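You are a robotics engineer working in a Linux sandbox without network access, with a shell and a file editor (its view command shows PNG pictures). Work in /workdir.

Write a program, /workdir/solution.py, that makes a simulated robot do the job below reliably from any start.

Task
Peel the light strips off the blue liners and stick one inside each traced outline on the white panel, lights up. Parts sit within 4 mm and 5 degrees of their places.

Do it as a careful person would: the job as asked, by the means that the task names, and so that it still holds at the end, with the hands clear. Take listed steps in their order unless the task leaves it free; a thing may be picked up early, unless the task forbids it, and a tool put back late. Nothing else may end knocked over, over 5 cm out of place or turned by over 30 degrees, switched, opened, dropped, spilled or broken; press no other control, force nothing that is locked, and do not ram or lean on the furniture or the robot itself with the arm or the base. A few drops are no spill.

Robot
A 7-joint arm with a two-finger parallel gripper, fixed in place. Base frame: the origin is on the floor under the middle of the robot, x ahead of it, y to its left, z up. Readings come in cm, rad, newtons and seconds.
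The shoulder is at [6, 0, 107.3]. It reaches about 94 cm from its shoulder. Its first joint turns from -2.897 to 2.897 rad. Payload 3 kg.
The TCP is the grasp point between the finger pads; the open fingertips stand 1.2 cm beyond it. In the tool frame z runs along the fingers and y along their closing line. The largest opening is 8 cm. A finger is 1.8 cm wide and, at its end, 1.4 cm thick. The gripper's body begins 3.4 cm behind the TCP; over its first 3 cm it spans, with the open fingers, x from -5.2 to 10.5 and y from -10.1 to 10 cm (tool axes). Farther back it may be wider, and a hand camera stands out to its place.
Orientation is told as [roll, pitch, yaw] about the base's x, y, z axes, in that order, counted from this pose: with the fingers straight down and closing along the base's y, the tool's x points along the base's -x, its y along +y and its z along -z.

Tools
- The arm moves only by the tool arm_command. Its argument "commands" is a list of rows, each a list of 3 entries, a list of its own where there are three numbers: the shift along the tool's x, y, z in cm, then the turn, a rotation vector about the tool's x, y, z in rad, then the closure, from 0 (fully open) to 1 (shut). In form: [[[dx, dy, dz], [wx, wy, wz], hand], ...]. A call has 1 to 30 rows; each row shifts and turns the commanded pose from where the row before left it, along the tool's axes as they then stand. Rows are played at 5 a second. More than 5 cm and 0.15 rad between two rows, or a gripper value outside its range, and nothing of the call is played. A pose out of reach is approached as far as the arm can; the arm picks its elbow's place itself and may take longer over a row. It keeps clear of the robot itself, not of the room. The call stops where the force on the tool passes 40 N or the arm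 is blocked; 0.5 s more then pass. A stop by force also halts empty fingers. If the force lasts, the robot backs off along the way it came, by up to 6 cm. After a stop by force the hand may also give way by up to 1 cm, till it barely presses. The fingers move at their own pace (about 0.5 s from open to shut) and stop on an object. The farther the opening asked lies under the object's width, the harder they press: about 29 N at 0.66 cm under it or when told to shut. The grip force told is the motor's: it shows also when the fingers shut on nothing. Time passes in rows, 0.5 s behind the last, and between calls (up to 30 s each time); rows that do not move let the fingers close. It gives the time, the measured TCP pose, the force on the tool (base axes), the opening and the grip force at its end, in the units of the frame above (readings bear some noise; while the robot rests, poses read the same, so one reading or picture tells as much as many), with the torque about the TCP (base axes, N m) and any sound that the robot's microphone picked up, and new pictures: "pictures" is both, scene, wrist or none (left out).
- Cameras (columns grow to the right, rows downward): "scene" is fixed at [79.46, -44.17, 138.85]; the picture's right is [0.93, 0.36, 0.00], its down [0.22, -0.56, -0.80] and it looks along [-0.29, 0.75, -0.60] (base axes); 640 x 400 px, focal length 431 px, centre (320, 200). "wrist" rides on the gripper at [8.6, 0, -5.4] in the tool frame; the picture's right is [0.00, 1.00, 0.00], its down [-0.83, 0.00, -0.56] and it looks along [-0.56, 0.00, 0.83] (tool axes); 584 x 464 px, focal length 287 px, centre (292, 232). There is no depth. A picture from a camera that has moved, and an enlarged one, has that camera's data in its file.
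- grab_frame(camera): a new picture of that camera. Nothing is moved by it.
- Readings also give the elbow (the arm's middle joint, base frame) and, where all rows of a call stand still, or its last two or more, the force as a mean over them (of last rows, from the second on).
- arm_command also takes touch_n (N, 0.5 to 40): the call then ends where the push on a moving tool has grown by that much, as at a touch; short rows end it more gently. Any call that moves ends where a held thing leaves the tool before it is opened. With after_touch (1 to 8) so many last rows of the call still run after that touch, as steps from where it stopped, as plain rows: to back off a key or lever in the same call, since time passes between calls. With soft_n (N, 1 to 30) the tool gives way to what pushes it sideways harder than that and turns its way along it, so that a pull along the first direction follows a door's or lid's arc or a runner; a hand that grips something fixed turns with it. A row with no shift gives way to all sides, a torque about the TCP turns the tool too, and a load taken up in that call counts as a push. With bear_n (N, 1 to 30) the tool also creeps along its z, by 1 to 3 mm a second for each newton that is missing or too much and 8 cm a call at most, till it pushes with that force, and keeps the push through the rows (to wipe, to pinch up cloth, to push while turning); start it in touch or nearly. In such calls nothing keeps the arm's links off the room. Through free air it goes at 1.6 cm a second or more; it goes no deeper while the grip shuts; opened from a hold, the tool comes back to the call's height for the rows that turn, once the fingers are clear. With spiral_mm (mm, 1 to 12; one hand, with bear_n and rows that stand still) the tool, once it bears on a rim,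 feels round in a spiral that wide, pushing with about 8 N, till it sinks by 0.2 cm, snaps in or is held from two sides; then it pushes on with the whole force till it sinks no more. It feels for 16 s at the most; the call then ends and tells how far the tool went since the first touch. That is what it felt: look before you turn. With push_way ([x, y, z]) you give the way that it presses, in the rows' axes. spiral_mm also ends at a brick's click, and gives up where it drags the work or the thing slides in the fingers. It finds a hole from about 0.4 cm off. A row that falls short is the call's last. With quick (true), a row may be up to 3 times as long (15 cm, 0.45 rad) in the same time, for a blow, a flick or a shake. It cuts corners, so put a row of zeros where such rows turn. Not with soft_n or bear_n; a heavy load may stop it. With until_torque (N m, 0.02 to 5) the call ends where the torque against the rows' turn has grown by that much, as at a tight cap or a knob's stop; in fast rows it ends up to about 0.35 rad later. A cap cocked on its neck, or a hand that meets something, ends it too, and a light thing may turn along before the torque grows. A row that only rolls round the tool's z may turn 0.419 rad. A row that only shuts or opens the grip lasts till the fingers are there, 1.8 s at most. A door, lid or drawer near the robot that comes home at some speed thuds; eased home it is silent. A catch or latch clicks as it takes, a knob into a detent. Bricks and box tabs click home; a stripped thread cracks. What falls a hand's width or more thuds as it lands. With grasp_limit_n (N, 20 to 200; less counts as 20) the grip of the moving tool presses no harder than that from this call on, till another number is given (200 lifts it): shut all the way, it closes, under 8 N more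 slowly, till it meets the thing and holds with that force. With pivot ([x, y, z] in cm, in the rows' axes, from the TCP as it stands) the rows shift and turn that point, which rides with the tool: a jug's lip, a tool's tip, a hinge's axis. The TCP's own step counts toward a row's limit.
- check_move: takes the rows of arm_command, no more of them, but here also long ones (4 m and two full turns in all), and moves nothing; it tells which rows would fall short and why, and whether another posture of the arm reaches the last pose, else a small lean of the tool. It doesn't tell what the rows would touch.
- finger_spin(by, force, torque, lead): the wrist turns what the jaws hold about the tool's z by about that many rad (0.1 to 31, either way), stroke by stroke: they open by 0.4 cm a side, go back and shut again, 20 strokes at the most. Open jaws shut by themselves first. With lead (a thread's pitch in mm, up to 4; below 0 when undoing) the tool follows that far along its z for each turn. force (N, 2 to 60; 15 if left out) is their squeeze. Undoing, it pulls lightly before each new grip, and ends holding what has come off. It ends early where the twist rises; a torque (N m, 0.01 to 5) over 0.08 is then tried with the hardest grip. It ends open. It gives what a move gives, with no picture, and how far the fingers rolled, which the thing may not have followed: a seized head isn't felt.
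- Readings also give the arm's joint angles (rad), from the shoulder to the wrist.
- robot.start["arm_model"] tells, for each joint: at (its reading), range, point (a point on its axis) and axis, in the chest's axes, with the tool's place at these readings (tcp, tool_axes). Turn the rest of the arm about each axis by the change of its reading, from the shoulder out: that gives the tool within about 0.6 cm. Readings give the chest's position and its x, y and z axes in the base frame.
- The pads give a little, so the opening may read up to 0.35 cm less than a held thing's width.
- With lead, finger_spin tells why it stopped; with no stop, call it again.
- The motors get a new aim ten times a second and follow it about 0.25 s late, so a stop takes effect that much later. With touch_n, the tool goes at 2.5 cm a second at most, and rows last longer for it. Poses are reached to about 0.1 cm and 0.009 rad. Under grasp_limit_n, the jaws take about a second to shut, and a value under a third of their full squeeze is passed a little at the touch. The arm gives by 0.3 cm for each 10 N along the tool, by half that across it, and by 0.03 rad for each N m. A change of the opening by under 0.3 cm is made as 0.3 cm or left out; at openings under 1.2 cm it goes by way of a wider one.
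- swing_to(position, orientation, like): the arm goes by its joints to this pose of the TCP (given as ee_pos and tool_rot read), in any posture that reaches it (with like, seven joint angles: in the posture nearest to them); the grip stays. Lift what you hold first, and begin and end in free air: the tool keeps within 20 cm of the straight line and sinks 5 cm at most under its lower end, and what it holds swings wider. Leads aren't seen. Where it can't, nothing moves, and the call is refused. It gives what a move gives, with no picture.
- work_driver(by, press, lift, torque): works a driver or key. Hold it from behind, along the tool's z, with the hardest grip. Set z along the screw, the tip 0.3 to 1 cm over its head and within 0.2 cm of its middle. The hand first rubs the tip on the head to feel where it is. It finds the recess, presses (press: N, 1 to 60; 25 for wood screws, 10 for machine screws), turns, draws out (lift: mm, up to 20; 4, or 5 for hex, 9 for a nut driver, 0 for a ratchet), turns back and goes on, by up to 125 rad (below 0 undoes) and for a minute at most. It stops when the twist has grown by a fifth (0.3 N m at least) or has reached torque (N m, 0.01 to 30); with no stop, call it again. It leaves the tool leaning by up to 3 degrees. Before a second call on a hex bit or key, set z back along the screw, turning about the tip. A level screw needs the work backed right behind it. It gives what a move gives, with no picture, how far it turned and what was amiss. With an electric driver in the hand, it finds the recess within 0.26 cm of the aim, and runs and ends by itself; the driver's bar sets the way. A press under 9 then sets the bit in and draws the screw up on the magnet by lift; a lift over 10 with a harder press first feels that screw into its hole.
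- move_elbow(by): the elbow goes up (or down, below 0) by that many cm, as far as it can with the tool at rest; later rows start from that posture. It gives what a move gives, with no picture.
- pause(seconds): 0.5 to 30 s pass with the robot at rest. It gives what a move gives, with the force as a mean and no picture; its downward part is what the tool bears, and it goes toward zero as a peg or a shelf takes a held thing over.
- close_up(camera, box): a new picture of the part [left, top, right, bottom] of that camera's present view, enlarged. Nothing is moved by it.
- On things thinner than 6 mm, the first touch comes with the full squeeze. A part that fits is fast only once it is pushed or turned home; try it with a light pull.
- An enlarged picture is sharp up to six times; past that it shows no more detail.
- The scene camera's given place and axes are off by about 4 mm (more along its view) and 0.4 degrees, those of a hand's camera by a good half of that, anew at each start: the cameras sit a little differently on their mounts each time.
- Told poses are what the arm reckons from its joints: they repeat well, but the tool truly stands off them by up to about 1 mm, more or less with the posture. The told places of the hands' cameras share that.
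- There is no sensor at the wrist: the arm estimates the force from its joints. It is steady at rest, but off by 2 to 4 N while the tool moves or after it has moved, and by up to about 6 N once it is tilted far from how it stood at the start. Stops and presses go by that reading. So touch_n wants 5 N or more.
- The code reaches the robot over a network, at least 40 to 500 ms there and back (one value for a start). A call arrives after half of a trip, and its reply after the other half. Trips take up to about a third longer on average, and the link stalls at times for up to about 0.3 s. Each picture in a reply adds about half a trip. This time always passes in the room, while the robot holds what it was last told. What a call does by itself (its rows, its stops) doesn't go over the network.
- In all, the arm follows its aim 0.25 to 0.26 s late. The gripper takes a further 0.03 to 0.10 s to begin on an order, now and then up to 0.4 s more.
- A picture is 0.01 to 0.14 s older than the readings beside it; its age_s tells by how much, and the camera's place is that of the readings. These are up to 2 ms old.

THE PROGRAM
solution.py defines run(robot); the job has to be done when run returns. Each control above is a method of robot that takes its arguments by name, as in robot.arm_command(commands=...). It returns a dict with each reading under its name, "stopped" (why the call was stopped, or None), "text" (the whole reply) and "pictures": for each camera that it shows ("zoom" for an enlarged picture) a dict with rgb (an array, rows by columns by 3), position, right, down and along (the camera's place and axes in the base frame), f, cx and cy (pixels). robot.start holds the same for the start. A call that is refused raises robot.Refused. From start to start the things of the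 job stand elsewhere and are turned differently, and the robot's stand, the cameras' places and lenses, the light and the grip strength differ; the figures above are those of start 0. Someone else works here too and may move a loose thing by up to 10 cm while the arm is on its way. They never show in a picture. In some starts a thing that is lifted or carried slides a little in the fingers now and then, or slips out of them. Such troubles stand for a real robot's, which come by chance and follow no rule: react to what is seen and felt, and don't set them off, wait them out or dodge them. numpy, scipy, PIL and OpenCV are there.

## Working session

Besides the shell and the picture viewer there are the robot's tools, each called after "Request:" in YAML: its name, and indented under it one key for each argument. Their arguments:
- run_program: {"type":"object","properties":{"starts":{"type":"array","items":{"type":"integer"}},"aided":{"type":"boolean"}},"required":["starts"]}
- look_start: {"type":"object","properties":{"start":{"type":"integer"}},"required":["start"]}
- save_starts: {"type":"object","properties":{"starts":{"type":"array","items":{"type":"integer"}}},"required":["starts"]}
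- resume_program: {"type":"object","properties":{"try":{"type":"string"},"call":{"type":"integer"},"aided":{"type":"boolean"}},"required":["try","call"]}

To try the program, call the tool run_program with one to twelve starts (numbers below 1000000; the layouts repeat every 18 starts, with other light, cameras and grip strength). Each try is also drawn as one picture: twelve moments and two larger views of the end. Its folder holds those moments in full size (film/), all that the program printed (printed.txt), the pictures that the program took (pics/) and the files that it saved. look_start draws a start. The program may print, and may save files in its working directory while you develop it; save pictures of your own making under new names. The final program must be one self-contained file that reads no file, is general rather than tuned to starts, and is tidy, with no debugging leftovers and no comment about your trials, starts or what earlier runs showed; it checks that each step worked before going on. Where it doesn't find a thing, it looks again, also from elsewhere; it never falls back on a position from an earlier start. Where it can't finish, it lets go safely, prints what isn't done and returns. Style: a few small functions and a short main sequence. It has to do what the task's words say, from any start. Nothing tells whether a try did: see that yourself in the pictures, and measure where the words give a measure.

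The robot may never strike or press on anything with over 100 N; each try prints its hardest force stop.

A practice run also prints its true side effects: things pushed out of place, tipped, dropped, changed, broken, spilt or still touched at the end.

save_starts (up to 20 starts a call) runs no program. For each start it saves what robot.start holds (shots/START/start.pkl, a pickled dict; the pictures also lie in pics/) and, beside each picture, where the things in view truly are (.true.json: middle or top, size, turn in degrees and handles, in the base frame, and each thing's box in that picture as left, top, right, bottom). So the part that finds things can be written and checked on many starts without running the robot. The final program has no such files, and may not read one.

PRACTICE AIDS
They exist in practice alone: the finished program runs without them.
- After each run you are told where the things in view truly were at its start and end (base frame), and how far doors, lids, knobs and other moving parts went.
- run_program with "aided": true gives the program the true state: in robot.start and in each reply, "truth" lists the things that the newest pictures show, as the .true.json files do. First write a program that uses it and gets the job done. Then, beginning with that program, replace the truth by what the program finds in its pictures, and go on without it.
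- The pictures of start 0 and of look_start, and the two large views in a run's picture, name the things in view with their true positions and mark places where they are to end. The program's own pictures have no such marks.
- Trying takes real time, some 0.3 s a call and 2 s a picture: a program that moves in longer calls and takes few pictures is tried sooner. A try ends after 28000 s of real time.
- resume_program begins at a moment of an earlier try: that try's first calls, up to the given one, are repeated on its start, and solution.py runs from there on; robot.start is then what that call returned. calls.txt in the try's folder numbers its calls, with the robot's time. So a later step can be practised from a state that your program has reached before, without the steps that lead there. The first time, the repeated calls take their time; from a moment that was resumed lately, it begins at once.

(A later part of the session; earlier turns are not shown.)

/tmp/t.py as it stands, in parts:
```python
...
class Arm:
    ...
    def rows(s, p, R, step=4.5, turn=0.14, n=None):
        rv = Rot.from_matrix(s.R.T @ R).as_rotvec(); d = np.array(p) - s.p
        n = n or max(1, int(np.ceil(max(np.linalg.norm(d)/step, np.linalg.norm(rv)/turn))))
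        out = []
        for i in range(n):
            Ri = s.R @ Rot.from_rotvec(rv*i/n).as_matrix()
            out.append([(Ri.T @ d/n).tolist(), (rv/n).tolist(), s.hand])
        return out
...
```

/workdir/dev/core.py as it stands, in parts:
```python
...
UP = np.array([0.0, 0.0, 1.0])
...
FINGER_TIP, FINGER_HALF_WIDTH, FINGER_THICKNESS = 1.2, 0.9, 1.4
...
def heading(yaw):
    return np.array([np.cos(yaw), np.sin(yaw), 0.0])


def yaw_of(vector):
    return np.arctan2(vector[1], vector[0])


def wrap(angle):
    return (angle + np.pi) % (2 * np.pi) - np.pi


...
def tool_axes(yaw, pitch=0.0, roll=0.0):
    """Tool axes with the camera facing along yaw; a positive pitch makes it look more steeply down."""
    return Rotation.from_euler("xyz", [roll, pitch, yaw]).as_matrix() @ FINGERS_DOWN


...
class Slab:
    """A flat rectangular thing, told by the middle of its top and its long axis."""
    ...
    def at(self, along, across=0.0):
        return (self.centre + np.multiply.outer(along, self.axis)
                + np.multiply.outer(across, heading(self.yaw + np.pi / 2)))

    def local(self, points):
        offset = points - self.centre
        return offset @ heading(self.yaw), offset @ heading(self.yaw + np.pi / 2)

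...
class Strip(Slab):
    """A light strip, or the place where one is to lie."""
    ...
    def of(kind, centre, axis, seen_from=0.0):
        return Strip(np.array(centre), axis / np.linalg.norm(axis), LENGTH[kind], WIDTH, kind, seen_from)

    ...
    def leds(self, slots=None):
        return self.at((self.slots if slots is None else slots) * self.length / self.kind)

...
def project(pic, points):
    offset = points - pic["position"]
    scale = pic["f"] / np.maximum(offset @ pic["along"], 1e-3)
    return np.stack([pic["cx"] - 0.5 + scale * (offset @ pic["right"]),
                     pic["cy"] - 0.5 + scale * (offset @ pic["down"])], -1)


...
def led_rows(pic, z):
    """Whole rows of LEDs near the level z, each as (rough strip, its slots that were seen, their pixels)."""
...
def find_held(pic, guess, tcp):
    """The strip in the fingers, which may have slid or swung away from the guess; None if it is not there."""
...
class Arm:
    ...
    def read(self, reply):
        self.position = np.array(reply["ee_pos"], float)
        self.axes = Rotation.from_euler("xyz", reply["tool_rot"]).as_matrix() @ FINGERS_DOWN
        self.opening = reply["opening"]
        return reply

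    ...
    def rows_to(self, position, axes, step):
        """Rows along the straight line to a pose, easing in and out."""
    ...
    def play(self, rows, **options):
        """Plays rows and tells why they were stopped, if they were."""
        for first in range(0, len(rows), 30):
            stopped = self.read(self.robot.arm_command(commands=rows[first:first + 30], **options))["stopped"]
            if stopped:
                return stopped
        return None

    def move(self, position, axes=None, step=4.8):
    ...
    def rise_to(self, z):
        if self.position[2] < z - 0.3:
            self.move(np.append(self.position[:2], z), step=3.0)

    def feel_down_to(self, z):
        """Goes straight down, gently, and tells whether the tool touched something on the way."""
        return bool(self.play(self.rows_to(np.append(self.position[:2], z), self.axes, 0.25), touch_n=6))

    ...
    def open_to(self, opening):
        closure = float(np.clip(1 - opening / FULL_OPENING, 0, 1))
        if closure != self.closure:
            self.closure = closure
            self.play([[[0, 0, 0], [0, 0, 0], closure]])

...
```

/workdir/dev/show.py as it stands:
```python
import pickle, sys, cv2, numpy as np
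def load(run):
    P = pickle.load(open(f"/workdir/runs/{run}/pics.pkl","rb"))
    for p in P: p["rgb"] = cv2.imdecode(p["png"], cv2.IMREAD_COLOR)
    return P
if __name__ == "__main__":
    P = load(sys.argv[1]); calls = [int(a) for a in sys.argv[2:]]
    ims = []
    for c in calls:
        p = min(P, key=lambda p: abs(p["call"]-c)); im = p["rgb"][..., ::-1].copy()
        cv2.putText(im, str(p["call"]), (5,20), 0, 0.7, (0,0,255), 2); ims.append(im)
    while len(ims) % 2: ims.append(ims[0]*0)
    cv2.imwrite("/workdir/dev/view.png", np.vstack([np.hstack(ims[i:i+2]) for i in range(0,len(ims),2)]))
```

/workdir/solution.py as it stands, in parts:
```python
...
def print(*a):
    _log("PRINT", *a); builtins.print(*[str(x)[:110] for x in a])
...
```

View /workdir/dev/view.png

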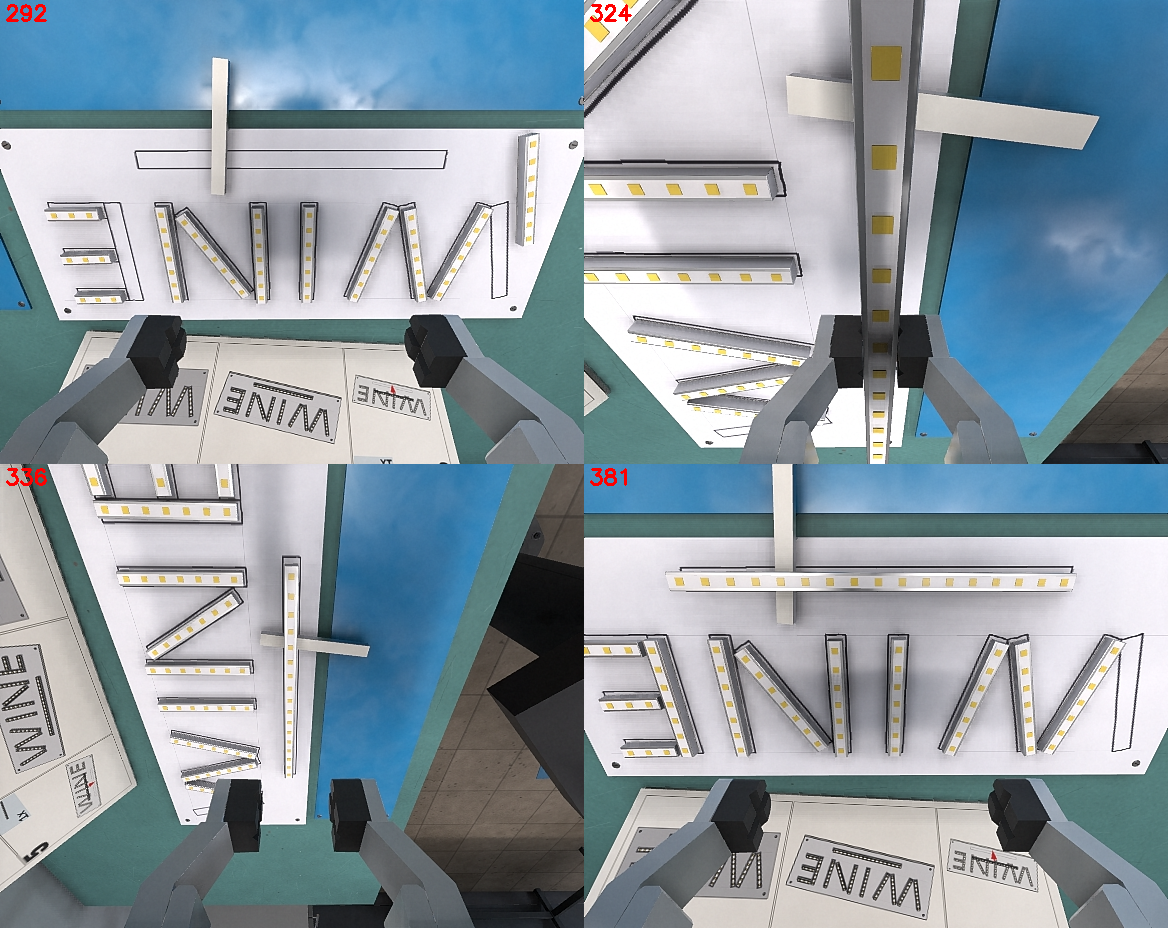

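```bash
cd /workdir && cat > dev/exp_tumble.py <<'E'

np.set_printoptions(suppress=True, precision=2, linewidth=200)
def run(robot):
    arm = Arm(robot)
    def truth(near, L):
        rep = robot.grab_frame(camera="wrist")
        T = rep["truth"]; T = T if isinstance(T, list) else T["things"]
        T = [t for t in T if abs(t["size"][0] - L) < 0.1]
        t = min(T, key=lambda t: np.linalg.norm(np.array(t["centre"]) - near))
        return t
    def tumble(c, yaw, z0, side, flat, slope, zc, opening, name):
        w, h = (1.2, 1.0) if flat else (1.0, 1.2)
        d = heading(yaw + side * np.pi / 2)
        ty = yaw_of(d)
        if abs(wrap(ty - yaw_of(c - arm.shoulder) - 0.7)) > np.pi / 2: ty += np.pi
        axes = tool_axes(ty)
        base = np.array([c[0], c[1], z0 + FINGER_TIP]) - d * (w / 2 + FINGER_HALF_WIDTH)
        arm.open_to(opening)
        arm.move(base - 0.5 * d + 4 * UP, axes)
        arm.move(base - 0.5 * d + zc * h * UP, axes, step=1.0)
        arm.move(base + 0.25 * d + zc * h * UP, axes, step=0.3)
        arm.move(base + (0.25 + 1.4) * d + (zc * h + 1.4 * slope) * UP, axes, step=0.25)
        arm.move(arm.position + 6 * UP)
        arm.open_to(3.0)
    def trial(near, L, z0, variants):
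        arm.move(np.array(near) + 12 * UP, tool_axes(yaw_of(np.array(near) - arm.shoulder)))
        t = truth(near, L); side = 1
        for slope, zc, opening in variants:
            c = np.array(t["centre"]); flat = abs(t["tilt"] - 90) > 45
            yaw = np.radians(t["yaw"]); 
            ax = heading(yaw); ref = heading(np.radians(45))
            if ax @ ref < 0: yaw += np.pi
            tumble(c, yaw, z0, side, flat, slope, zc, opening, "")
            t2 = truth(c, L)
            print(L, "slope", slope, "zc", zc, "op", opening, "tilt", t["tilt"], "->", t2["tilt"], "moved", round((np.array(t2["centre"]) - c) @ heading(yaw + side * np.pi / 2), 2), "yaw", t["yaw"], t2["yaw"], "z", t2["centre"][2])
            t = t2; side = -side
    arm.rise_to(110)
    V = [(0.0, 0.7, 2.0), (0.0, 0.7, 2.0), (0.4, 0.65, 2.0), (0.4, 0.65, 2.0), (0.7, 0.6, 2.0), (0.7, 0.6, 2.0), (1.0, 0.6, 2.0), (1.0, 0.6, 2.0)]
    trial([10.0, 46.8, 74.5], 11, 74.0, V)
    trial([68.0, 12.9, 74.8], 28, 74.3, V[:6])
E
cat dev/core.py dev/exp_tumble.py > solution.py
```

```text
(no output)
```

Request:
run_program:
  starts: [1]
  aided: true

```text
start 1: the program ran to its end; ended at 151 s after 117 calls; force stops 0; side effects: none; picture: runs/011_start1/film.png
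truly, at the start (base frame, cm): long light strip middle [21.3, 52.9, 74.7], turned 103.0 degrees; long light strip middle [45.9, 17.3, 74.8], turned 45.0 degrees; long light strip middle [28.1, 35.1, 74.8], turned 45.0 degrees; long light strip middle [40.0, 23.3, 74.8], turned 45.0 degrees; long light strip middle [10.0, 46.8, 74.5], turned 79.0 degrees; long light strip middle [47.2, 6.1, 74.7], turned -32.0 degrees; long light strip middle [34.0, 29.2, 74.8], turned 45.0 degrees; long light strip middle [69.7, 5.9, 74.5], turned 42.0 degrees; long light strip middle [31.0, 32.2, 74.8], turned 45.0 degrees; short light strip middle [25.1, 38.1, 74.8], turned 45.0 degrees; short light strip middle [51.2, 16.3, 74.8], turned -128.0 degrees; short light strip middle [37.0, 26.2, 74.8], turned 45.0 degrees; underline light strip middle [68.0, 12.9, 74.8], turned 45.0 degrees; lettering leaflet middle [71.9, 51.6, 87.3], turned -39.0 degrees
truly, at the end (base frame, cm): long light strip middle [21.3, 52.9, 74.7], turned 103.0 degrees; long light strip middle [45.9, 17.3, 74.8], turned 45.0 degrees; long light strip middle [28.1, 35.1, 74.8], turned 45.0 degrees; long light strip middle [40.0, 23.3, 74.8], turned 45.0 degrees; long light strip middle [47.2, 6.1, 74.7], turned -32.0 degrees; long light strip middle [34.0, 29.2, 74.8], turned 45.0 degrees; long light strip middle [69.7, 5.9, 74.5], turned 42.0 degrees; long light strip middle [31.0, 32.2, 74.8], turned 45.0 degrees; short light strip middle [25.1, 38.1, 74.8], turned 45.0 degrees; short light strip middle [51.2, 16.3, 74.8], turned -128.0 degrees; short light strip middle [37.0, 26.2, 74.8], turned 45.0 degrees; underline light strip middle [68.1, 12.9, 74.8], turned 45.0 degrees; lettering leaflet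 middle [71.9, 51.6, 87.3], turned -39.0 degrees
11 slope 0.0 zc 0.7 op 2.0 tilt 0 -> 0 moved 1.65 yaw 79.0 79.0 z 74.5
11 slope 0.0 zc 0.7 op 2.0 tilt 0 -> 0 moved 1.84 yaw 79.0 79.0 z 74.5
11 slope 0.4 zc 0.65 op 2.0 tilt 0 -> 0 moved 1.31 yaw 79.0 79.0 z 74.5
11 slope 0.4 zc 0.65 op 2.0 tilt 0 -> 0 moved 1.31 yaw 79.0 79.0 z 74.5
11 slope 0.7 zc 0.6 op 2.0 tilt 0 -> 0 moved 1.02 yaw 79.0 79.0 z 74.5
11 slope 0.7 zc 0.6 op 2.0 tilt 0 -> 0 moved 0.71 yaw 79.0 79.0 z 74.5
11 slope 1.0 zc 0.6 op 2.0 tilt 0 -> 0 moved 0.71 yaw 79.0 79.0 z 74.5
11 slope 1.0 zc 0.6 op 2.0 tilt 0 -> 0 moved 0.71 yaw 79.0 79.0 z 74.5
28 slope 0.0 zc 0.7 op 2.0 tilt 0 -> 0 moved 1.7 yaw 45.0 45.0 z 74.8
28 slope 0.0 zc 0.7 op 2.0 tilt 0 -> 0 moved 1.7 yaw 45.0 45.0 z 74.8
28 slope 0.4 zc 0.65 op 2.0 tilt 0 -> 0 moved 1.27 yaw 45.0 45.0 z 74.8
28 slope 0.4 zc 0.65 op 2.0 tilt 0 -> 0 moved 1.27 yaw 45.0 45.0 z 74.8
28 slope 0.7 zc 0.6 op 2.0 tilt 0 -> 0 moved 0.99 yaw 45.0 45.0 z 74.8
28 slope 0.7 zc 0.6 op 2.0 tilt 0 -> 0 moved 1.06 yaw 45.0 45.0 z 74.8
```

```bash
cd /workdir && cat > dev/exp_tumble.py <<'E'

np.set_printoptions(suppress=True, precision=2, linewidth=200)
def run(robot):
    arm = Arm(robot)
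    arm.closure = 0.5
    liner = Slab(np.array([35.6, 27.72, 74.3]), heading(np.radians(-45)), 53.3, 13.0)
    inward = heading(liner.yaw + np.pi / 2)
    def truth(near, L):
        rep = robot.grab_frame(camera="wrist")
        T = rep["truth"]; T = T if isinstance(T, list) else T["things"]
        T = [t for t in T if abs(t["size"][0] - L) < 0.1]
        return min(T, key=lambda t: np.linalg.norm(np.array(t["centre"]) - near))
    def best_yaw(p, yaw):
        return min((yaw, yaw + np.pi), key=lambda y: abs(wrap(y - yaw_of(p - arm.shoulder) + 0.3)))
    def roll(t, L, u, zc, squeeze, end):
        c = np.array(t["centre"]); yaw = np.radians(t["yaw"])
        arm.open_to(2.6); arm.rise_to(80)
        axes = tool_axes(best_yaw(c, yaw))
        arm.move(np.append(c[:2], 80), axes); arm.move(np.append(c[:2], 77.2), axes)
        arm.feel_down_to(max(c[2] + 0.95, 75.65)); arm.open_to(0); w = arm.opening + 0.08
        arm.rise_to(79)
        spot = liner.at(u, -liner.width / 2 - w / 2 - 0.4)
        axes = tool_axes(liner.yaw)
        arm.move(np.append(spot[:2], 79), axes); arm.move(np.append(spot[:2], 76.5), axes)
        arm.feel_down_to(75.3); z = arm.position[2]
        arm.open_to(5.0)
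        arm.move(np.append(spot[:2], 74.0 + zc + FINGER_TIP) + inward * (2.5 - w / 2 - 0.3), axes)
        hit = arm.play(arm.rows_to(arm.position + 1.5 * inward, axes, 0.15), touch_n=6)
        tip = arm.position - inward * 2.5
        edge = liner.local(tip)[1] + liner.width / 2
        r = np.array([-w, zc - 0.3]); last = r; rows = []
        for k, a in enumerate(np.linspace(0, end, 13)):
            p = np.array([[np.cos(a), np.sin(a)], [-np.sin(a), np.cos(a)]]) @ r * (1 - squeeze / np.linalg.norm(r))
            d = p - last; last = p
            rows.append([(arm.axes.T @ (d[0] * inward + d[1] * UP)).tolist(), [0, 0, 0], arm.closure])
        rep = robot.arm_command(commands=rows); arm.read(rep)
        arm.rise_to(82)
        t2 = truth(spot, L)
        print(L, "zc", zc, "sq", squeeze, "w %.2f z %.2f hit %s edge %.2f" % (w, z, bool(hit), edge), "F", rep["ft_force"], "tilt", t["tilt"], "->", t2["tilt"], "across %.2f" % (liner.local(np.array(t2["centre"]))[1] + 6.5), "yaw", t2["yaw"], "z", t2["centre"][2])
        return t2
    arm.rise_to(86); arm.move(np.array([21.3, 52.9, 86]), tool_axes(1.3))
    t = truth(np.array([21.3, 52.9, 74.7]), 11)
    for zc, sq in ((0.7, 0.1), (0.7, 0.1), (0.6, 0.15), (0.6, 0.15), (0.7, 0.05), (0.7, 0.05)):
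        t = roll(t, 11, -7, zc, sq, 1.5)
E
cat dev/core.py dev/exp_tumble.py > solution.py
```

```text
(no output)
```

Request:
resume_program:
  try: "009_start1"
  call: 203
  aided: true

```text
start 1: the program ran to its end; ended at 382 s after 93 calls; force stops 1, the hardest at 40 N; side effects: none; picture: runs/012_start1/film.png
truly, at the start (base frame, cm): long light strip middle [21.3, 52.9, 74.7], turned 103.0 degrees; long light strip middle [45.9, 17.3, 74.8], turned 45.0 degrees; long light strip middle [28.1, 35.1, 74.8], turned 45.0 degrees; long light strip middle [40.0, 23.3, 74.8], turned 45.0 degrees; long light strip middle [10.0, 46.8, 74.5], turned 79.0 degrees; long light strip middle [47.2, 6.1, 74.7], turned -32.0 degrees; long light strip middle [34.0, 29.2, 74.8], turned 45.0 degrees; long light strip middle [69.7, 5.9, 74.5], turned 42.0 degrees; long light strip middle [31.0, 32.2, 74.8], turned 45.0 degrees; short light strip middle [25.1, 38.1, 74.8], turned 45.0 degrees; short light strip middle [51.2, 16.3, 74.8], turned -128.0 degrees; short light strip middle [37.0, 26.2, 74.8], turned 45.0 degrees; underline light strip middle [68.0, 12.9, 74.8], turned 45.0 degrees; lettering leaflet middle [71.9, 51.6, 87.3], turned -39.0 degrees
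truly, at the end (base frame, cm): long light strip middle [26.3, 28.2, 74.8], turned -45.0 degrees; long light strip middle [52.3, 39.8, 75.5], turned 45.0 degrees; long light strip middle [48.8, 43.5, 75.5], turned 44.0 degrees; long light strip middle [44.2, 48.0, 75.5], turned 29.0 degrees; long light strip middle [37.7, 54.5, 75.5], turned 29.0 degrees; long light strip middle [58.8, 33.3, 75.5], turned 45.0 degrees; long light strip middle [34.5, 57.8, 75.5], turned 61.0 degrees; long light strip middle [55.6, 36.6, 75.5], turned 77.0 degrees; long light strip middle [41.0, 51.3, 75.5], turned 61.0 degrees; short light strip middle [25.1, 38.1, 74.8], turned 45.0 degrees; short light strip middle [51.2, 16.3, 74.8], turned -128.0 degrees; short light strip middle [37.0, 26.2, 74.8], turned 45.0 degrees; underline light strip middle [68.0, 12.9, 74.8], turned 45.0 degrees
11 zc 0.7 sq 0.1 w 1.17 z 76.17 hit True edge -1.28 F [-0.1, -1.0, 2.7] tilt 4 -> 90 across 0.12 yaw -45.0 z 74.9
11 zc 0.7 sq 0.1 w 0.98 z 75.57 hit True edge -1.02 F [-1.6, -0.1, 2.6] tilt 90 -> 180 across 0.26 yaw -45.0 z 74.8
11 zc 0.6 sq 0.15 w 1.20 z 75.52 hit True edge -1.22 F [-0.2, -0.2, 1.6] tilt 180 -> 90 across 0.12 yaw -45.0 z 74.9
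11 zc 0.6 sq 0.15 w 0.98 z 75.64 hit True edge -1.04 F [-0.9, 0.1, 1.5] tilt 90 -> 0 across 0.12 yaw -45.0 z 74.8
11 zc 0.7 sq 0.05 w 1.20 z 75.53 hit True edge -1.35 F [0.5, 2.6, 2.1] tilt 0 -> 90 across -0.02 yaw -45.0 z 74.9
11 zc 0.7 sq 0.05 w 0.98 z 75.57 hit True edge -1.01 F [-0.2, -1.3, 2.2] tilt 90 -> 180 across 0.26 yaw -45.0 z 74.8
```

```bash
cd /workdir && ls runs/012_start1 && head -30 runs/012_start1/calls.txt | cut -c1-200; grep -n -i "stop" runs/012_start1/calls.txt | cut -c1-220 | tail -20
```

```text
calls.txt
film
film.png
pics
printed.txt
solution.py
1 1.8 s arm_command
2 3.1 s arm_command
3 5.3 s arm_command
4 6.4 s pause
5 6.5 s grab_frame
6 10.3 s arm_command
7 11.4 s pause
8 11.6 s grab_frame
9 12.7 s arm_command
10 15.5 s arm_command
11 16.6 s pause
12 16.7 s grab_frame
13 19.2 s arm_command
14 20.3 s pause
15 20.4 s grab_frame
16 21.5 s arm_command
17 23.7 s arm_command
18 24.8 s pause
19 24.9 s grab_frame
20 28.2 s arm_command
21 29.3 s pause
22 29.4 s grab_frame
23 33.1 s arm_command
24 34.2 s pause
25 34.3 s grab_frame
26 37.4 s arm_command
27 38.5 s pause
28 38.6 s grab_frame
29 40.1 s arm_command
30 41.3 s pause
```

```bash
cd /workdir && sed -n 200,240p runs/012_start1/calls.txt | tr '\n' ';'; python3 - <<'E'
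import numpy as np
print()
E
ls runs/012_start1/film
```

```text
200 254.4 s arm_command;201 255.3 s arm_command;202 256.4 s pause;203 256.5 s grab_frame;204 257.6 s arm_command;205 260.6 s arm_command;206 260.7 s grab_frame;207 261.8 s arm_command;208 263.4 s arm_command;209 264.2 s arm_command;210 266.1 s arm_command;211 267.1 s arm_command;212 268.1 s arm_command;213 273.6 s arm_command;214 274.4 s arm_command;215 275.7 s arm_command;216 276.7 s arm_command;217 277.5 s arm_command;218 279.9 s arm_command;219 283.1 s arm_command;220 284.3 s arm_command;221 284.4 s grab_frame;222 285.4 s arm_command;223 286.5 s arm_command;224 287.3 s arm_command;225 289.3 s arm_command;226 290.3 s arm_command;227 291.3 s arm_command;228 292.1 s arm_command;229 292.9 s arm_command;230 294.9 s arm_command;231 296.4 s arm_command;232 297.3 s arm_command;233 299.8 s arm_command;234 303.0 s arm_command;235 304.2 s arm_command;236 304.3 s grab_frame;237 305.4 s arm_command;238 306.4 s arm_command;239 307.2 s arm_command;240 309.2 s arm_command;
00_0s.png
01_21s.png
02_51s.png
03_69s.png
04_92s.png
05_115s.png
06_145s.png
07_181s.png
08_223s.png
09_261s.png
10_324s.png
11_382s.png
```

```bash
cd /workdir && python3 - <<'E'
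s=open('dev/exp_tumble.py').read()
s=s.replace("    arm.closure = 0.5\n","""    arm.closure = 0.5
    _read = arm.read
    def read(rep):
        if rep.get("stopped"): print("STOP", rep["clock"], rep["ee_pos"], rep["ft_force"], rep["joint angles"], rep["stopped"][:250])
        return _read(rep)
    arm.read = read
""")
s=s.replace("((0.7, 0.1), (0.7, 0.1), (0.6, 0.15), (0.6, 0.15), (0.7, 0.05), (0.7, 0.05))","((0.7, 0.1),)")
open('dev/exp_tumble.py','w').write(s)
E
cat dev/core.py dev/exp_tumble.py > solution.py
```

```text
(no output)
```

Request:
resume_program:
  try: "009_start1"
  call: 203
  aided: true

```text
start 1: the program ran to its end; ended at 285 s after 18 calls; force stops 0; side effects: none; picture: runs/013_start1/film.png
truly, at the start (base frame, cm): long light strip middle [21.3, 52.9, 74.7], turned 103.0 degrees; long light strip middle [45.9, 17.3, 74.8], turned 45.0 degrees; long light strip middle [28.1, 35.1, 74.8], turned 45.0 degrees; long light strip middle [40.0, 23.3, 74.8], turned 45.0 degrees; long light strip middle [10.0, 46.8, 74.5], turned 79.0 degrees; long light strip middle [47.2, 6.1, 74.7], turned -32.0 degrees; long light strip middle [34.0, 29.2, 74.8], turned 45.0 degrees; long light strip middle [69.7, 5.9, 74.5], turned 42.0 degrees; long light strip middle [31.0, 32.2, 74.8], turned 45.0 degrees; short light strip middle [25.1, 38.1, 74.8], turned 45.0 degrees; short light strip middle [51.2, 16.3, 74.8], turned -128.0 degrees; short light strip middle [37.0, 26.2, 74.8], turned 45.0 degrees; underline light strip middle [68.0, 12.9, 74.8], turned 45.0 degrees; lettering leaflet middle [71.9, 51.6, 87.3], turned -39.0 degrees
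truly, at the end (base frame, cm): long light strip middle [26.2, 28.1, 74.9], turned -45.0 degrees; long light strip middle [52.3, 39.8, 75.5], turned 45.0 degrees; long light strip middle [48.8, 43.5, 75.5], turned 44.0 degrees; long light strip middle [44.2, 48.0, 75.5], turned 29.0 degrees; long light strip middle [37.7, 54.5, 75.5], turned 29.0 degrees; long light strip middle [58.8, 33.3, 75.5], turned 45.0 degrees; long light strip middle [34.5, 57.8, 75.5], turned 61.0 degrees; long light strip middle [55.6, 36.6, 75.5], turned 77.0 degrees; long light strip middle [41.0, 51.3, 75.5], turned 61.0 degrees; short light strip middle [25.1, 38.1, 74.8], turned 45.0 degrees; short light strip middle [51.2, 16.3, 74.8], turned -128.0 degrees; short light strip middle [37.0, 26.2, 74.8], turned 45.0 degrees; underline light strip middle [68.0, 12.9, 74.8], turned 45.0 degrees
STOP 266.2 [21.3, 52.84, 76.22] [1.2, 0.6, 1.3] [0.85, 0.628, 0.389, 2.154, -0.55, 0.454, -0.122] stopped in row 7: the force on the tool changed by as much as was asked; the commanded pose now lies on the row's line, as far along as the tool got
STOP 275.9 [25.4, 27.41, 76.16] [0.7, 1.3, -1.1] [0.976, 0.284, 0.01, 2.862, 0.124, -0.005, 1.649] stopped in row 4: the force on the tool changed by as much as was asked; the commanded pose now lies on the row's line, as far along as the tool got
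STOP 280.1 [26.98, 28.94, 75.95] [-0.4, -1.7, -0.1] [0.998, 0.314, -0.023, 2.798, 0.117, 0.031, 1.648] stopped in row 9: the force on the tool changed by as much as was asked; the commanded pose now lies on the row's line, as far along as the tool got
11 zc 0.7 sq 0.1 w 1.17 z 76.16 hit True edge -1.23 F [-1.0, 0.3, 3.0] tilt 4 -> 90 across 0.12 yaw -45.0 z 74.9
```

```bash
cd /workdir && python3 - <<'E'
s=open('dev/exp_tumble.py').read()
s=s.replace('if rep.get("stopped"): print','if rep.get("stopped") and "as much as was asked" not in rep["stopped"]: print')
s=s.replace("((0.7, 0.1),)","((0.7, 0.1), (0.7, 0.1), (0.6, 0.15), (0.6, 0.15), (0.7, 0.05), (0.7, 0.05), (0.7, 0.0), (0.7, 0.0))")
open('dev/exp_tumble.py','w').write(s)
E
cat dev/core.py dev/exp_tumble.py > solution.py; awk 'NR>=220{print $1, $2-p, $4} {p=$2}' runs/012_start1/calls.txt | tr '\n' ';'
```

```text
220 1.2 arm_command;221 0.1 grab_frame;222 1 arm_command;223 1.1 arm_command;224 0.8 arm_command;225 2 arm_command;226 1 arm_command;227 1 arm_command;228 0.8 arm_command;229 0.8 arm_command;230 2 arm_command;231 1.5 arm_command;232 0.9 arm_command;233 2.5 arm_command;234 3.2 arm_command;235 1.2 arm_command;236 0.1 grab_frame;237 1.1 arm_command;238 1 arm_command;239 0.8 arm_command;240 2 arm_command;241 1 arm_command;242 1.1 arm_command;243 0.8 arm_command;244 0.8 arm_command;245 2 arm_command;246 1 arm_command;247 0.9 arm_command;248 2.5 arm_command;249 3.2 arm_command;250 1.2 arm_command;251 0.1 grab_frame;252 1.1 arm_command;253 0.8 arm_command;254 0.8 arm_command;255 2 arm_command;256 1 arm_command;257 1.1 arm_command;258 0.8 arm_command;259 0.8 arm_command;260 2.2 arm_command;261 1 arm_command;262 0.8 arm_command;263 2.4 arm_command;264 3.2 arm_command;265 1.3 arm_command;266 0.1 grab_frame;267 1 arm_command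;268 0.8 arm_command;269 0.9 arm_command;270 2.2 arm_command;271 1 arm_command;272 1 arm_command;273 0.8 arm_command;274 0.8 arm_command;275 2 arm_command;276 1 arm_command;277 0.8 arm_command;278 2.3 arm_command;279 3.2 arm_command;280 1.2 arm_command;281 0.2 grab_frame;282 1 arm_command;283 0.8 arm_command;284 0.9 arm_command;285 2 arm_command;286 1 arm_command;287 1 arm_command;288 0.8 arm_command;289 0.8 arm_command;290 2 arm_command;291 1 arm_command;292 0.9 arm_command;293 2.5 arm_command;294 3.2 arm_command;295 1.2 arm_command;296 0.1 grab_frame;
```

Request:
resume_program:
  try: "009_start1"
  call: 203
  aided: true

```text
start 1: the program crashed; ended at 336 s after 59 calls; force stops 2, the hardest at 63 N; side effects: none; picture: runs/014_start1/film.png
truly, at the start (base frame, cm): long light strip middle [21.3, 52.9, 74.7], turned 103.0 degrees; long light strip middle [45.9, 17.3, 74.8], turned 45.0 degrees; long light strip middle [28.1, 35.1, 74.8], turned 45.0 degrees; long light strip middle [40.0, 23.3, 74.8], turned 45.0 degrees; long light strip middle [10.0, 46.8, 74.5], turned 79.0 degrees; long light strip middle [47.2, 6.1, 74.7], turned -32.0 degrees; long light strip middle [34.0, 29.2, 74.8], turned 45.0 degrees; long light strip middle [69.7, 5.9, 74.5], turned 42.0 degrees; long light strip middle [31.0, 32.2, 74.8], turned 45.0 degrees; short light strip middle [25.1, 38.1, 74.8], turned 45.0 degrees; short light strip middle [51.2, 16.3, 74.8], turned -128.0 degrees; short light strip middle [37.0, 26.2, 74.8], turned 45.0 degrees; underline light strip middle [68.0, 12.9, 74.8], turned 45.0 degrees; lettering leaflet middle [71.9, 51.6, 87.3], turned -39.0 degrees
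truly, at the end (base frame, cm): long light strip middle [25.4, 27.4, 74.6], turned -45.0 degrees; long light strip middle [52.3, 39.8, 75.5], turned 45.0 degrees; long light strip middle [48.8, 43.5, 75.5], turned 44.0 degrees; long light strip middle [44.2, 48.0, 75.5], turned 29.0 degrees; long light strip middle [37.7, 54.5, 75.5], turned 29.0 degrees; long light strip middle [58.8, 33.3, 75.5], turned 45.0 degrees; long light strip middle [34.5, 57.8, 75.5], turned 61.0 degrees; long light strip middle [55.6, 36.6, 75.5], turned 77.0 degrees; long light strip middle [41.0, 51.3, 75.5], turned 61.0 degrees; short light strip middle [25.1, 38.1, 74.8], turned 45.0 degrees; short light strip middle [51.2, 16.3, 74.8], turned -128.0 degrees; short light strip middle [37.0, 26.2, 74.8], turned 45.0 degrees; underline light strip middle [68.0, 12.9, 74.8], turned 45.0 degrees
11 zc 0.7 sq 0.1 w 1.17 z 76.15 hit True edge -1.25 F [-0.8, -0.6, 3.0] tilt 4 -> 90 across 0.05 yaw -45.0 z 74.9
11 zc 0.7 sq 0.1 w 0.98 z 75.58 hit True edge -0.99 F [-0.5, 0.4, 3.4] tilt 90 -> 180 across 0.33 yaw -45.0 z 74.8
11 zc 0.6 sq 0.15 w 1.20 z 75.54 hit True edge -1.25 F [-0.7, 0.2, 1.5] tilt 180 -> 90 across 0.12 yaw -45.0 z 74.9
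STOP 334.5 [25.29, 27.3, 75.56] [0.3, 0.6, -0.4] [1.005, 0.312, 0.01, 2.854, 0.23, -0.023, 1.567] stopped in row 1: the force on the tool passed its limit at 63 N (the readings are from after the stop); the commanded pose is now the measured one
STOP 335.7 [25.19, 27.18, 75.58] [0.6, 1.3, -2.0] [1.005, 0.309, 0.01, 2.857, 0.23, -0.019, 1.566] stopped in row 1: the force on the tool passed its limit at 59 N (the readings are from after the stop); the commanded pose is now the measured one
Traceback (most recent call last):
  File "solution.py", line 929, in run
    t = roll(t, 11, -7, zc, sq, 1.5)
  File "solution.py", line 912, in roll
    arm.move(np.append(spot[:2], 74.0 + zc + FINGER_TIP) + inward * (2.5 - w / 2 - 0.3), axes)
    ~~~~~~~~^^^^^^^^^^^^^^^^^^^^^^^^^^^^^^^^^^^^^^^^^^^^^^^^^^^^^^^^^^^^^^^^^^^^^^^^^^^^^^^^^^
  File "solution.py", line 472, in move
    raise Setback(stopped)
<run_path>.Setback: stopped in row 1: the force on the tool passed its limit at 59 N (the readings are from after the stop); the commanded pose is now the measured one
```

```bash
cd /workdir && grep -v "  cmd" runs/010_start0/log.txt | grep -v "PLACE" | awk -F'[][ ]' '$2<=345' | grep -v "FILL True" | sed -e 's/z axis \[ 0.  0. -1.\]//' -e 's/slope -\?0.[0-9] //g' | cut -c1-150 | awk 'NR==1 || NR>14' | grep -n -E "SURVEY|tilt [1-9]|PRINT|SEARCH|FILL|None|offset [^0]|room 0.[0-3]|17\[" | head -50
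```

```text
1:[34 51s] SURVEY cpu 7 mount [-0.08  0.25  0.31] [ 0.02 -0.03  0.26] panel [59.04 44.38 74.88] -44.76 54.0 21.2 liner [45.95 31.3  74.2 ] 53.3 13.0 13 
13:[87 132s] HELD 7[51.37 54.78 78.46] yaw 60.9  | err [-0.13  0.08 -0.14] -0.1 tilt 1 slid [ 0.15  0.05 -0.03] [-0.    0.18  0.64]
19:[122 182s] INSPECT 7[25.79 54.45 75.04] yaw 132.2 slope -1.7  | err [-0.11  0.05 -0.16] 0.2 tilt 2 misfit 25.7 map 15 stray 2
31:[194 284s] SEARCH True
34:[206 304s] HELD 7[69.39 37.03 78.22] yaw 44.7  | err [-0.01  0.13 -0.18] -0.3 tilt 1 slid [-0.06  0.08  0.02] [-0.   -0.12 -0.26]
36:[225 330s] INSPECT 3[23.13 46.92 75.06] yaw -127.0  | err [-0.37  0.22 -0.14] -0.0 tilt 32 misfit 55.44 map 17 stray 1
38:[232 342s] HELD 3[71.66 27.32 78.62] yaw 137.3 slope 1.8  | err [-0.04  0.22 -0.18] 3.3 tilt 32 slid [ 0.22  0.07 -0.04] [ 2.74 -0.1  -1.87]
39:[235 345s] HELD 3[71.83 27.58 78.46] yaw 134.9  | err [-0.07  0.18 -0.14] 2.9 tilt 32 slid [ 0.06  0.03 -0.07] [ 0.14 -0.01 -0.1 ]
44:[268 390s] INSPECT 3[73.46 17.2  75.44] yaw -31.4 slope 2.0  | err [-0.24  0.3   0.24] -0.4 tilt 5 misfit 10.91 map 17 stray 0
46:[275 400s] HELD 3[75.33 31.12 78.42] yaw -45.0 slope 1.7  | err [-0.27  0.32  0.02] -0.0 tilt 4 slid [0.05 0.04 0.16] [ 0.07  0.24 -1.33]
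52:[308 446s] TAKE 3[81.14 25.33 74.96] yaw 29.6 cost 10.9 width 1.2 room 0.14 offset 1.3 z axis [ 0.12  0.07 -0.99] goal 3[63.   14.44 75.2 ] yaw 45.3 r
53:[317 459s] HELD 3[63.15 14.72 77.9 ] yaw 45.3 slope 1.3  | err [ 0.05  0.22 -0.3 ] 0.3 tilt 1 slid [-0.25  0.07  0.27] [-0.21  0.15 -1.43]
```

```bash
cd /workdir && cat > dev/rowstats.py <<'E'
import sys; sys.path.insert(0,'/workdir/dev')
from core import *
from show import load
np.set_printoptions(suppress=True, precision=2, linewidth=200)
good=[]; bad=[]
for run in ("009_start1","010_start9","010_start0","010_start2","010_start5"):
    for p in load(run)[:140]:
        T = p["truth"]; T = T if isinstance(T, list) else T["things"]
        for rough, slots, px in led_rows(p, 75.5):
            d = min([np.linalg.norm(np.array(t["centre"][:2]) - rough.centre[:2]) for t in T if abs(t["size"][0]-rough.length)<0.1] + [99])
            idx = cKDTree(p["leds"]).query(px)[1]
            pts = rough.leds(slots); rays = pts - p["position"]; depth = rays @ p["along"]
            exp = (0.47*p["f"]/depth)**2 * np.abs(rays[:,2]) / depth
            ratio = p["led_areas"][idx]/exp
            mid = project(p, rough.leds(slots[:-1]+0.5)).round().astype(int)
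            rgb = p["rgb"].astype(float)
            between = np.median(rgb[mid[:,1], mid[:,0]],0); led = np.median(rgb[px[:,1].round().astype(int), px[:,0].round().astype(int)],0)
            (good if d < 1.5 else bad).append((run, p["call"], rough.kind, rough.centre, rough.seen_from, np.median(ratio), ratio.min(), ratio.max(), between, led))
g = np.array([x[4:8] for x in good]); print(len(good), "ratio pct", np.percentile(g[:,1],[0,1,5,50,95,99,100]), "min", np.percentile(g[:,2],[0,1,5]), "max", np.percentile(g[:,3],[95,99,100]))
print("red ratio led/between", np.percentile([x[9][0]/x[8][0] for x in good],[0,1,50,99,100]), "blue", np.percentile([x[9][2]/x[8][2] for x in good],[0,1,50,99,100]), "between", np.percentile([x[8].min() for x in good],[0,1,5,50]))
print(len(bad))
for b in bad[:: max(1,len(bad)//28)]: print(b[0][-6:], b[1], b[2], b[3], "%.0f r %.2f %.2f %.2f" % b[4:8], b[8], b[9])
E
python3 dev/rowstats.py
```

```text
1097 ratio pct [0.51 0.73 0.77 0.85 1.35 1.7  2.68] min [0.5  0.7  0.73] max [1.52 1.99 2.71]
red ratio led/between [0.78 0.9  0.98 1.07 1.16] blue [0.31 0.34 0.4  0.7  0.84] between [ 99.   114.96 126.   188.  ]
44
start1 5 3 [25.74 32.84 75.5 ] 51 r 1.23 1.10 1.33 [234.5 241.5 254. ] [221. 205. 133.]
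start1 5 3 [28.72 29.87 75.5 ] 49 r 1.32 1.30 1.43 [234.5 241.5 253. ] [225. 209. 135.]
start9 5 3 [28.66 47.78 75.5 ] 59 r 1.04 1.02 1.09 [254.5 254.5 254. ] [245. 240. 161.]
start9 5 3 [51.7  21.11 75.5 ] 47 r 1.37 1.34 1.42 [254.5 255.  254.5] [249. 250. 203.]
start9 5 3 [54.65 18.15 75.5 ] 48 r 1.35 1.23 1.42 [255. 255. 255.] [250. 250. 203.]
start9 31 3 [86.82 50.66 75.5 ] 40 r 1.71 0.98 1.89 [125.5 129.5 127.5] [180. 185. 187.]
start9 31 3 [81.55 59.33 75.5 ] 41 r 5.47 4.04 5.70 [138.5 145.5 151. ] [87. 89. 86.]
start9 34 3 [87.04 55.99 75.5 ] 43 r 2.51 1.48 4.08 [121.5 127.  126.5] [135. 138. 133.]
start9 164 3 [56.37 46.84 75.5 ] 30 r 1.45 1.33 1.53 [219.  227.5 237.5] [204. 193. 131.]
start9 334 3 [86.01 52.14 75.5 ] 41 r 2.95 2.48 4.67 [135.  142.5 148. ] [126. 130. 128.]
start9 603 3 [85.62 51.79 75.5 ] 41 r 6.14 5.18 6.37 [135.  142.5 148. ] [158. 162. 162.]
start0 31 3 [83.05 57.83 75.5 ] 41 r 1.39 1.03 1.86 [188.5 191.5 190. ] [146. 145. 130.]
start0 31 3 [80.   61.93 75.5 ] 41 r 1.67 1.21 2.44 [123.5 124.  118.5] [190. 192. 192.]
start0 31 3 [78.41 62.96 75.5 ] 41 r 1.46 1.07 2.25 [173.  175.5 174. ] [122. 122. 109.]
start0 31 3 [84.   60.79 75.5 ] 43 r 1.20 1.16 1.25 [142.5 147.5 149.5] [106. 105.  94.]
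start0 34 3 [82.11 58.18 75.5 ] 41 r 1.89 0.95 2.12 [145. 149. 152.] [181. 182. 182.]
start0 584 3 [83.25 59.64 75.5 ] 44 r 1.09 1.08 7.16 [140.5 143.  146. ] [96. 95. 87.]
start0 587 3 [78.62 62.68 75.5 ] 42 r 3.04 0.86 3.15 [133. 137. 139.] [96. 95. 86.]
start0 1040 3 [81.79 60.19 75.5 ] 43 r 6.56 1.37 6.75 [142.5 146.  148.5] [103. 103.  97.]
start0 1043 3 [78.37 62.32 75.5 ] 42 r 2.47 1.89 3.01 [108.5 112.  114.5] [119. 120. 110.]
start2 18 3 [37.03 25.19 75.5 ] 28 r 1.02 0.98 1.23 [244. 250. 253.] [235. 218. 137.]
start2 22 3 [23.51 35.   75.5 ] 31 r 0.94 0.88 1.08 [245.5 252.  254. ] [241. 221. 129.]
start2 25 3 [21.88  6.62 75.5 ] 38 r 0.99 0.53 1.08 [14.  15.  14.5] [16. 17. 14.]
start2 25 3 [19.89 12.66 75.5 ] 39 r 0.99 0.73 1.33 [16.  17.  18.5] [15. 16. 14.]
start2 37 3 [80.27 47.57 75.5 ] 41 r 0.89 0.60 3.32 [188.5 194.5 198. ] [90. 94. 84.]
start2 149 3 [45.7  43.59 75.5 ] 29 r 1.39 1.24 1.42 [249.  254.5 255. ] [241. 223. 128.]
start2 369 3 [44.03 52.69 75.5 ] 24 r 0.94 0.93 0.97 [217.5 223.5 230.5] [213. 194.  89.]
start2 413 3 [85.38 38.44 75.5 ] 40 r 1.12 0.54 1.63 [224. 228. 227.] [112. 112.  99.]
start5 5 7 [61.5   8.99 75.5 ] 58 r 1.15 1.03 1.23 [249.5 244.5 247. ] [233. 209. 131.]
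start5 8 7 [60.87  9.76 75.5 ] 57 r 1.88 1.48 2.29 [255. 254. 255.] [225. 211. 170.]
start5 34 3 [76.16 43.77 75.5 ] 38 r 0.68 0.51 0.76 [208. 205. 204.] [162. 156. 140.]
start5 34 3 [77.78 46.65 75.5 ] 41 r 0.60 0.58 0.74 [169.  166.5 169. ] [157. 151. 137.]
start5 34 3 [70.97 54.37 75.5 ] 41 r 0.82 0.78 0.86 [164.  159.5 161.5] [174. 166. 152.]
start5 34 3 [74.22 50.56 75.5 ] 40 r 0.59 0.58 0.78 [160.5 158.5 160.5] [119. 112.  99.]
start5 34 3 [76.89 52.62 75.5 ] 43 r 0.88 0.87 0.99 [160.  158.5 160. ] [122. 115. 103.]
start5 206 3 [72.75 57.63 75.5 ] 38 r 1.53 1.39 1.74 [236.  231.5 229.5] [146. 137. 117.]
start5 228 3 [78.12 48.07 75.5 ] 35 r 1.37 1.36 1.38 [165.5 161.  156. ] [231. 221. 194.]
start5 228 3 [79.68 52.19 75.5 ] 39 r 1.64 1.60 1.83 [161.5 158.5 160.5] [236. 226. 199.]
start5 250 3 [76.5  46.46 75.5 ] 28 r 0.92 0.81 0.96 [159.  156.5 152.5] [197. 186. 157.]
start5 250 3 [77.54 50.1  75.5 ] 31 r 1.20 1.03 1.21 [146.5 143.5 145.5] [191. 182. 152.]
start5 415 3 [56.67 31.66 75.5 ] 42 r 0.98 0.95 1.01 [255. 255. 255.] [254. 248. 123.]
start5 427 3 [56.72 31.64 75.5 ] 42 r 0.97 0.96 0.98 [255.  254.5 255. ] [253. 252. 130.]
start5 460 3 [77.71 44.9  75.5 ] 40 r 0.66 0.62 0.78 [146. 141. 131.] [179. 172. 155.]
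start5 460 3 [79.99 46.73 75.5 ] 42 r 0.83 0.63 0.83 [145. 142. 136.] [137. 132. 118.]
```

```bash
cd /workdir && cat > dev/heldtest.py <<'E'
import sys; sys.path.insert(0,'/workdir/dev')
from core import *
import core
from show import load
np.set_printoptions(suppress=True, precision=2, linewidth=200)
P = load("009_start1"); ims=[]
for c in (337, 340):
    p = [q for q in P if q["call"] == c][0]
    T = p["truth"]; T = T if isinstance(T, list) else T["things"]
    t = [t for t in T if t["size"][0] > 27 and t["size"][0] < 29][0]
    g = Strip.of(17, np.array(t["centre"]) + [0,0,0.4], heading(np.radians(t["yaw"])))
    fs = core.fit_strip
    def spy(pic, guess, slots, pixels):
        r = fs(pic, guess, slots, pixels); print(slots, (project(pic, r.leds(slots)) - pixels).T, pixels.T); return r
    core.fit_strip = spy
    r = find_held(p, g, p["tcp"]); core.fit_strip = fs
    print(t, r.centre, np.degrees(r.axis[2]))
    im = p["rgb"][..., ::-1].copy()
    for q in p["leds"]: cv2.circle(im, tuple(q.round().astype(int)), 3, (0,0,255), -1)
    for q in project(p, r.leds()): cv2.circle(im, tuple(np.clip(q,-999,999).round().astype(int)), 6, (0,255,0), 1)
    ims.append(im)
cv2.imwrite("dev/view.png", np.hstack(ims))
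E
python3 dev/heldtest.py
```

```text
[-5. -4. -3. -2. -1.  0.  1.  2.  3.  4.  5.] [[-0.17  0.06  0.06  0.08  0.07  0.21 -0.02 -0.04 -0.01 -0.18 -0.05]
 [ 0.09 -0.14 -0.09  0.02  0.03  0.18  0.04 -0.03  0.03 -0.   -0.12]] [[295.7  294.74 294.23 293.82 293.53 293.16 293.19 293.05 292.88 292.93 292.69]
 [ 40.01 143.23 216.49 271.23 313.79 347.64 375.57 398.77 418.27 435.05 449.67]]
{'name': 'underline light strip', 'centre': [43.2, 35.2, 80.6], 'size': [28.0, 1.2, 1.0], 'yaw': -45.0, 'tilt': 0, 'foot_top_z': [80.0, 81.1]} [43.18 35.22 80.95] -0.16328563172189145
[-5. -4. -3. -2. -1.  0.  1.  2.  3.  4.  5.] [[ 0.07 -0.05 -0.08 -0.02  0.    0.1  -0.05  0.    0.04 -0.07  0.05]
 [-0.    0.02 -0.02 -0.01  0.   -0.    0.03 -0.08  0.09  0.02 -0.05]] [[295.1  294.62 294.22 293.83 293.57 293.28 293.26 293.07 292.92 292.93 292.72]
 [ 40.61 143.26 216.48 271.24 313.78 347.78 375.54 398.8  418.2  435.05 449.64]]
{'name': 'underline light strip', 'centre': [42.9, 35.4, 80.6], 'size': [28.0, 1.2, 1.0], 'yaw': -45.0, 'tilt': 5, 'foot_top_z': [78.9, 82.4]} [42.96 35.41 81.06] -4.906333284947018
```

View /workdir/dev/view.png

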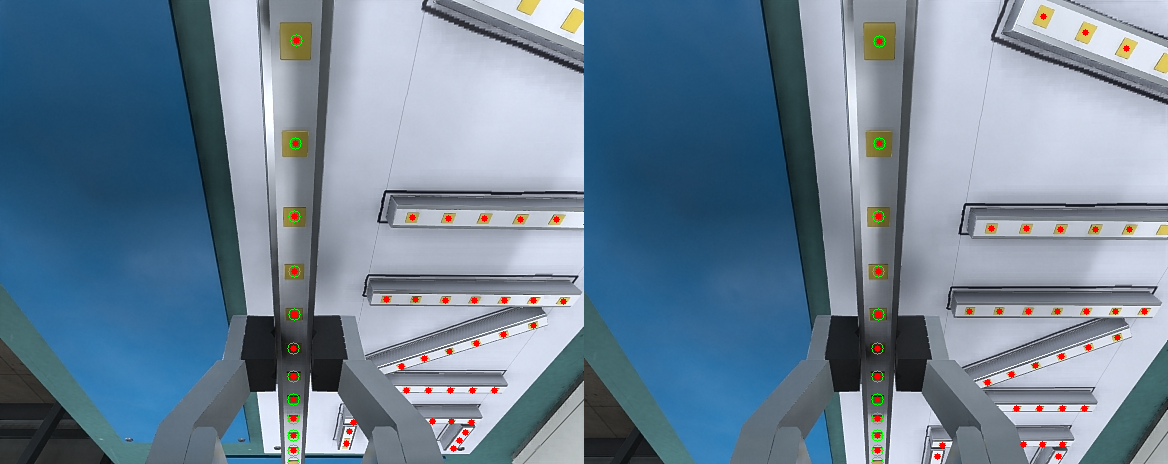

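```bash
cd /workdir && cat dev/truth.py | head -30; cat dev/panels.json | head -c 600; ls shots/0 shots/0/pics; python3 - <<'E'
import json, glob, numpy as np
P = json.load(open('/workdir/dev/panels.json'))
print(type(P))
E
```

```text
import json
def truth(s):
    return [t for t in json.load(open(f'/workdir/shots/{s}/pics/000_scene.true.json'))['things'] if 'strip' in t['name']]
{"0": [[59.144931419241715, 44.276598128423224], -0.7853981633974483], "1": [[49.203847885131836, 39.57923889160156], -0.7853981633974483], "2": [[52.03614357137372, 37.18538597629122], -0.7853981633974483], "3": [[44.97546173579948, 51.346067811865474], -0.7853981633974483], "4": [[52.055992052357226, 44.265537495307726], -0.7853981633974483], "5": [[44.97508293825822, 44.246446609406725], -0.7853981633974483], "6": [[48.46553749530772, 40.75599205235722], -0.7853981633974483], "7": [[59.096446609406726, 51.32508293825822], -0.7853981633974483], "8": [[53.68218231201172, 37.65719032287598], -shots/0:
pics
start.pkl

shots/0/pics:
000_scene.json
000_scene.png
000_scene.true.json
000_wrist.json
000_wrist.png
000_wrist.true.json
<class 'dict'>
```

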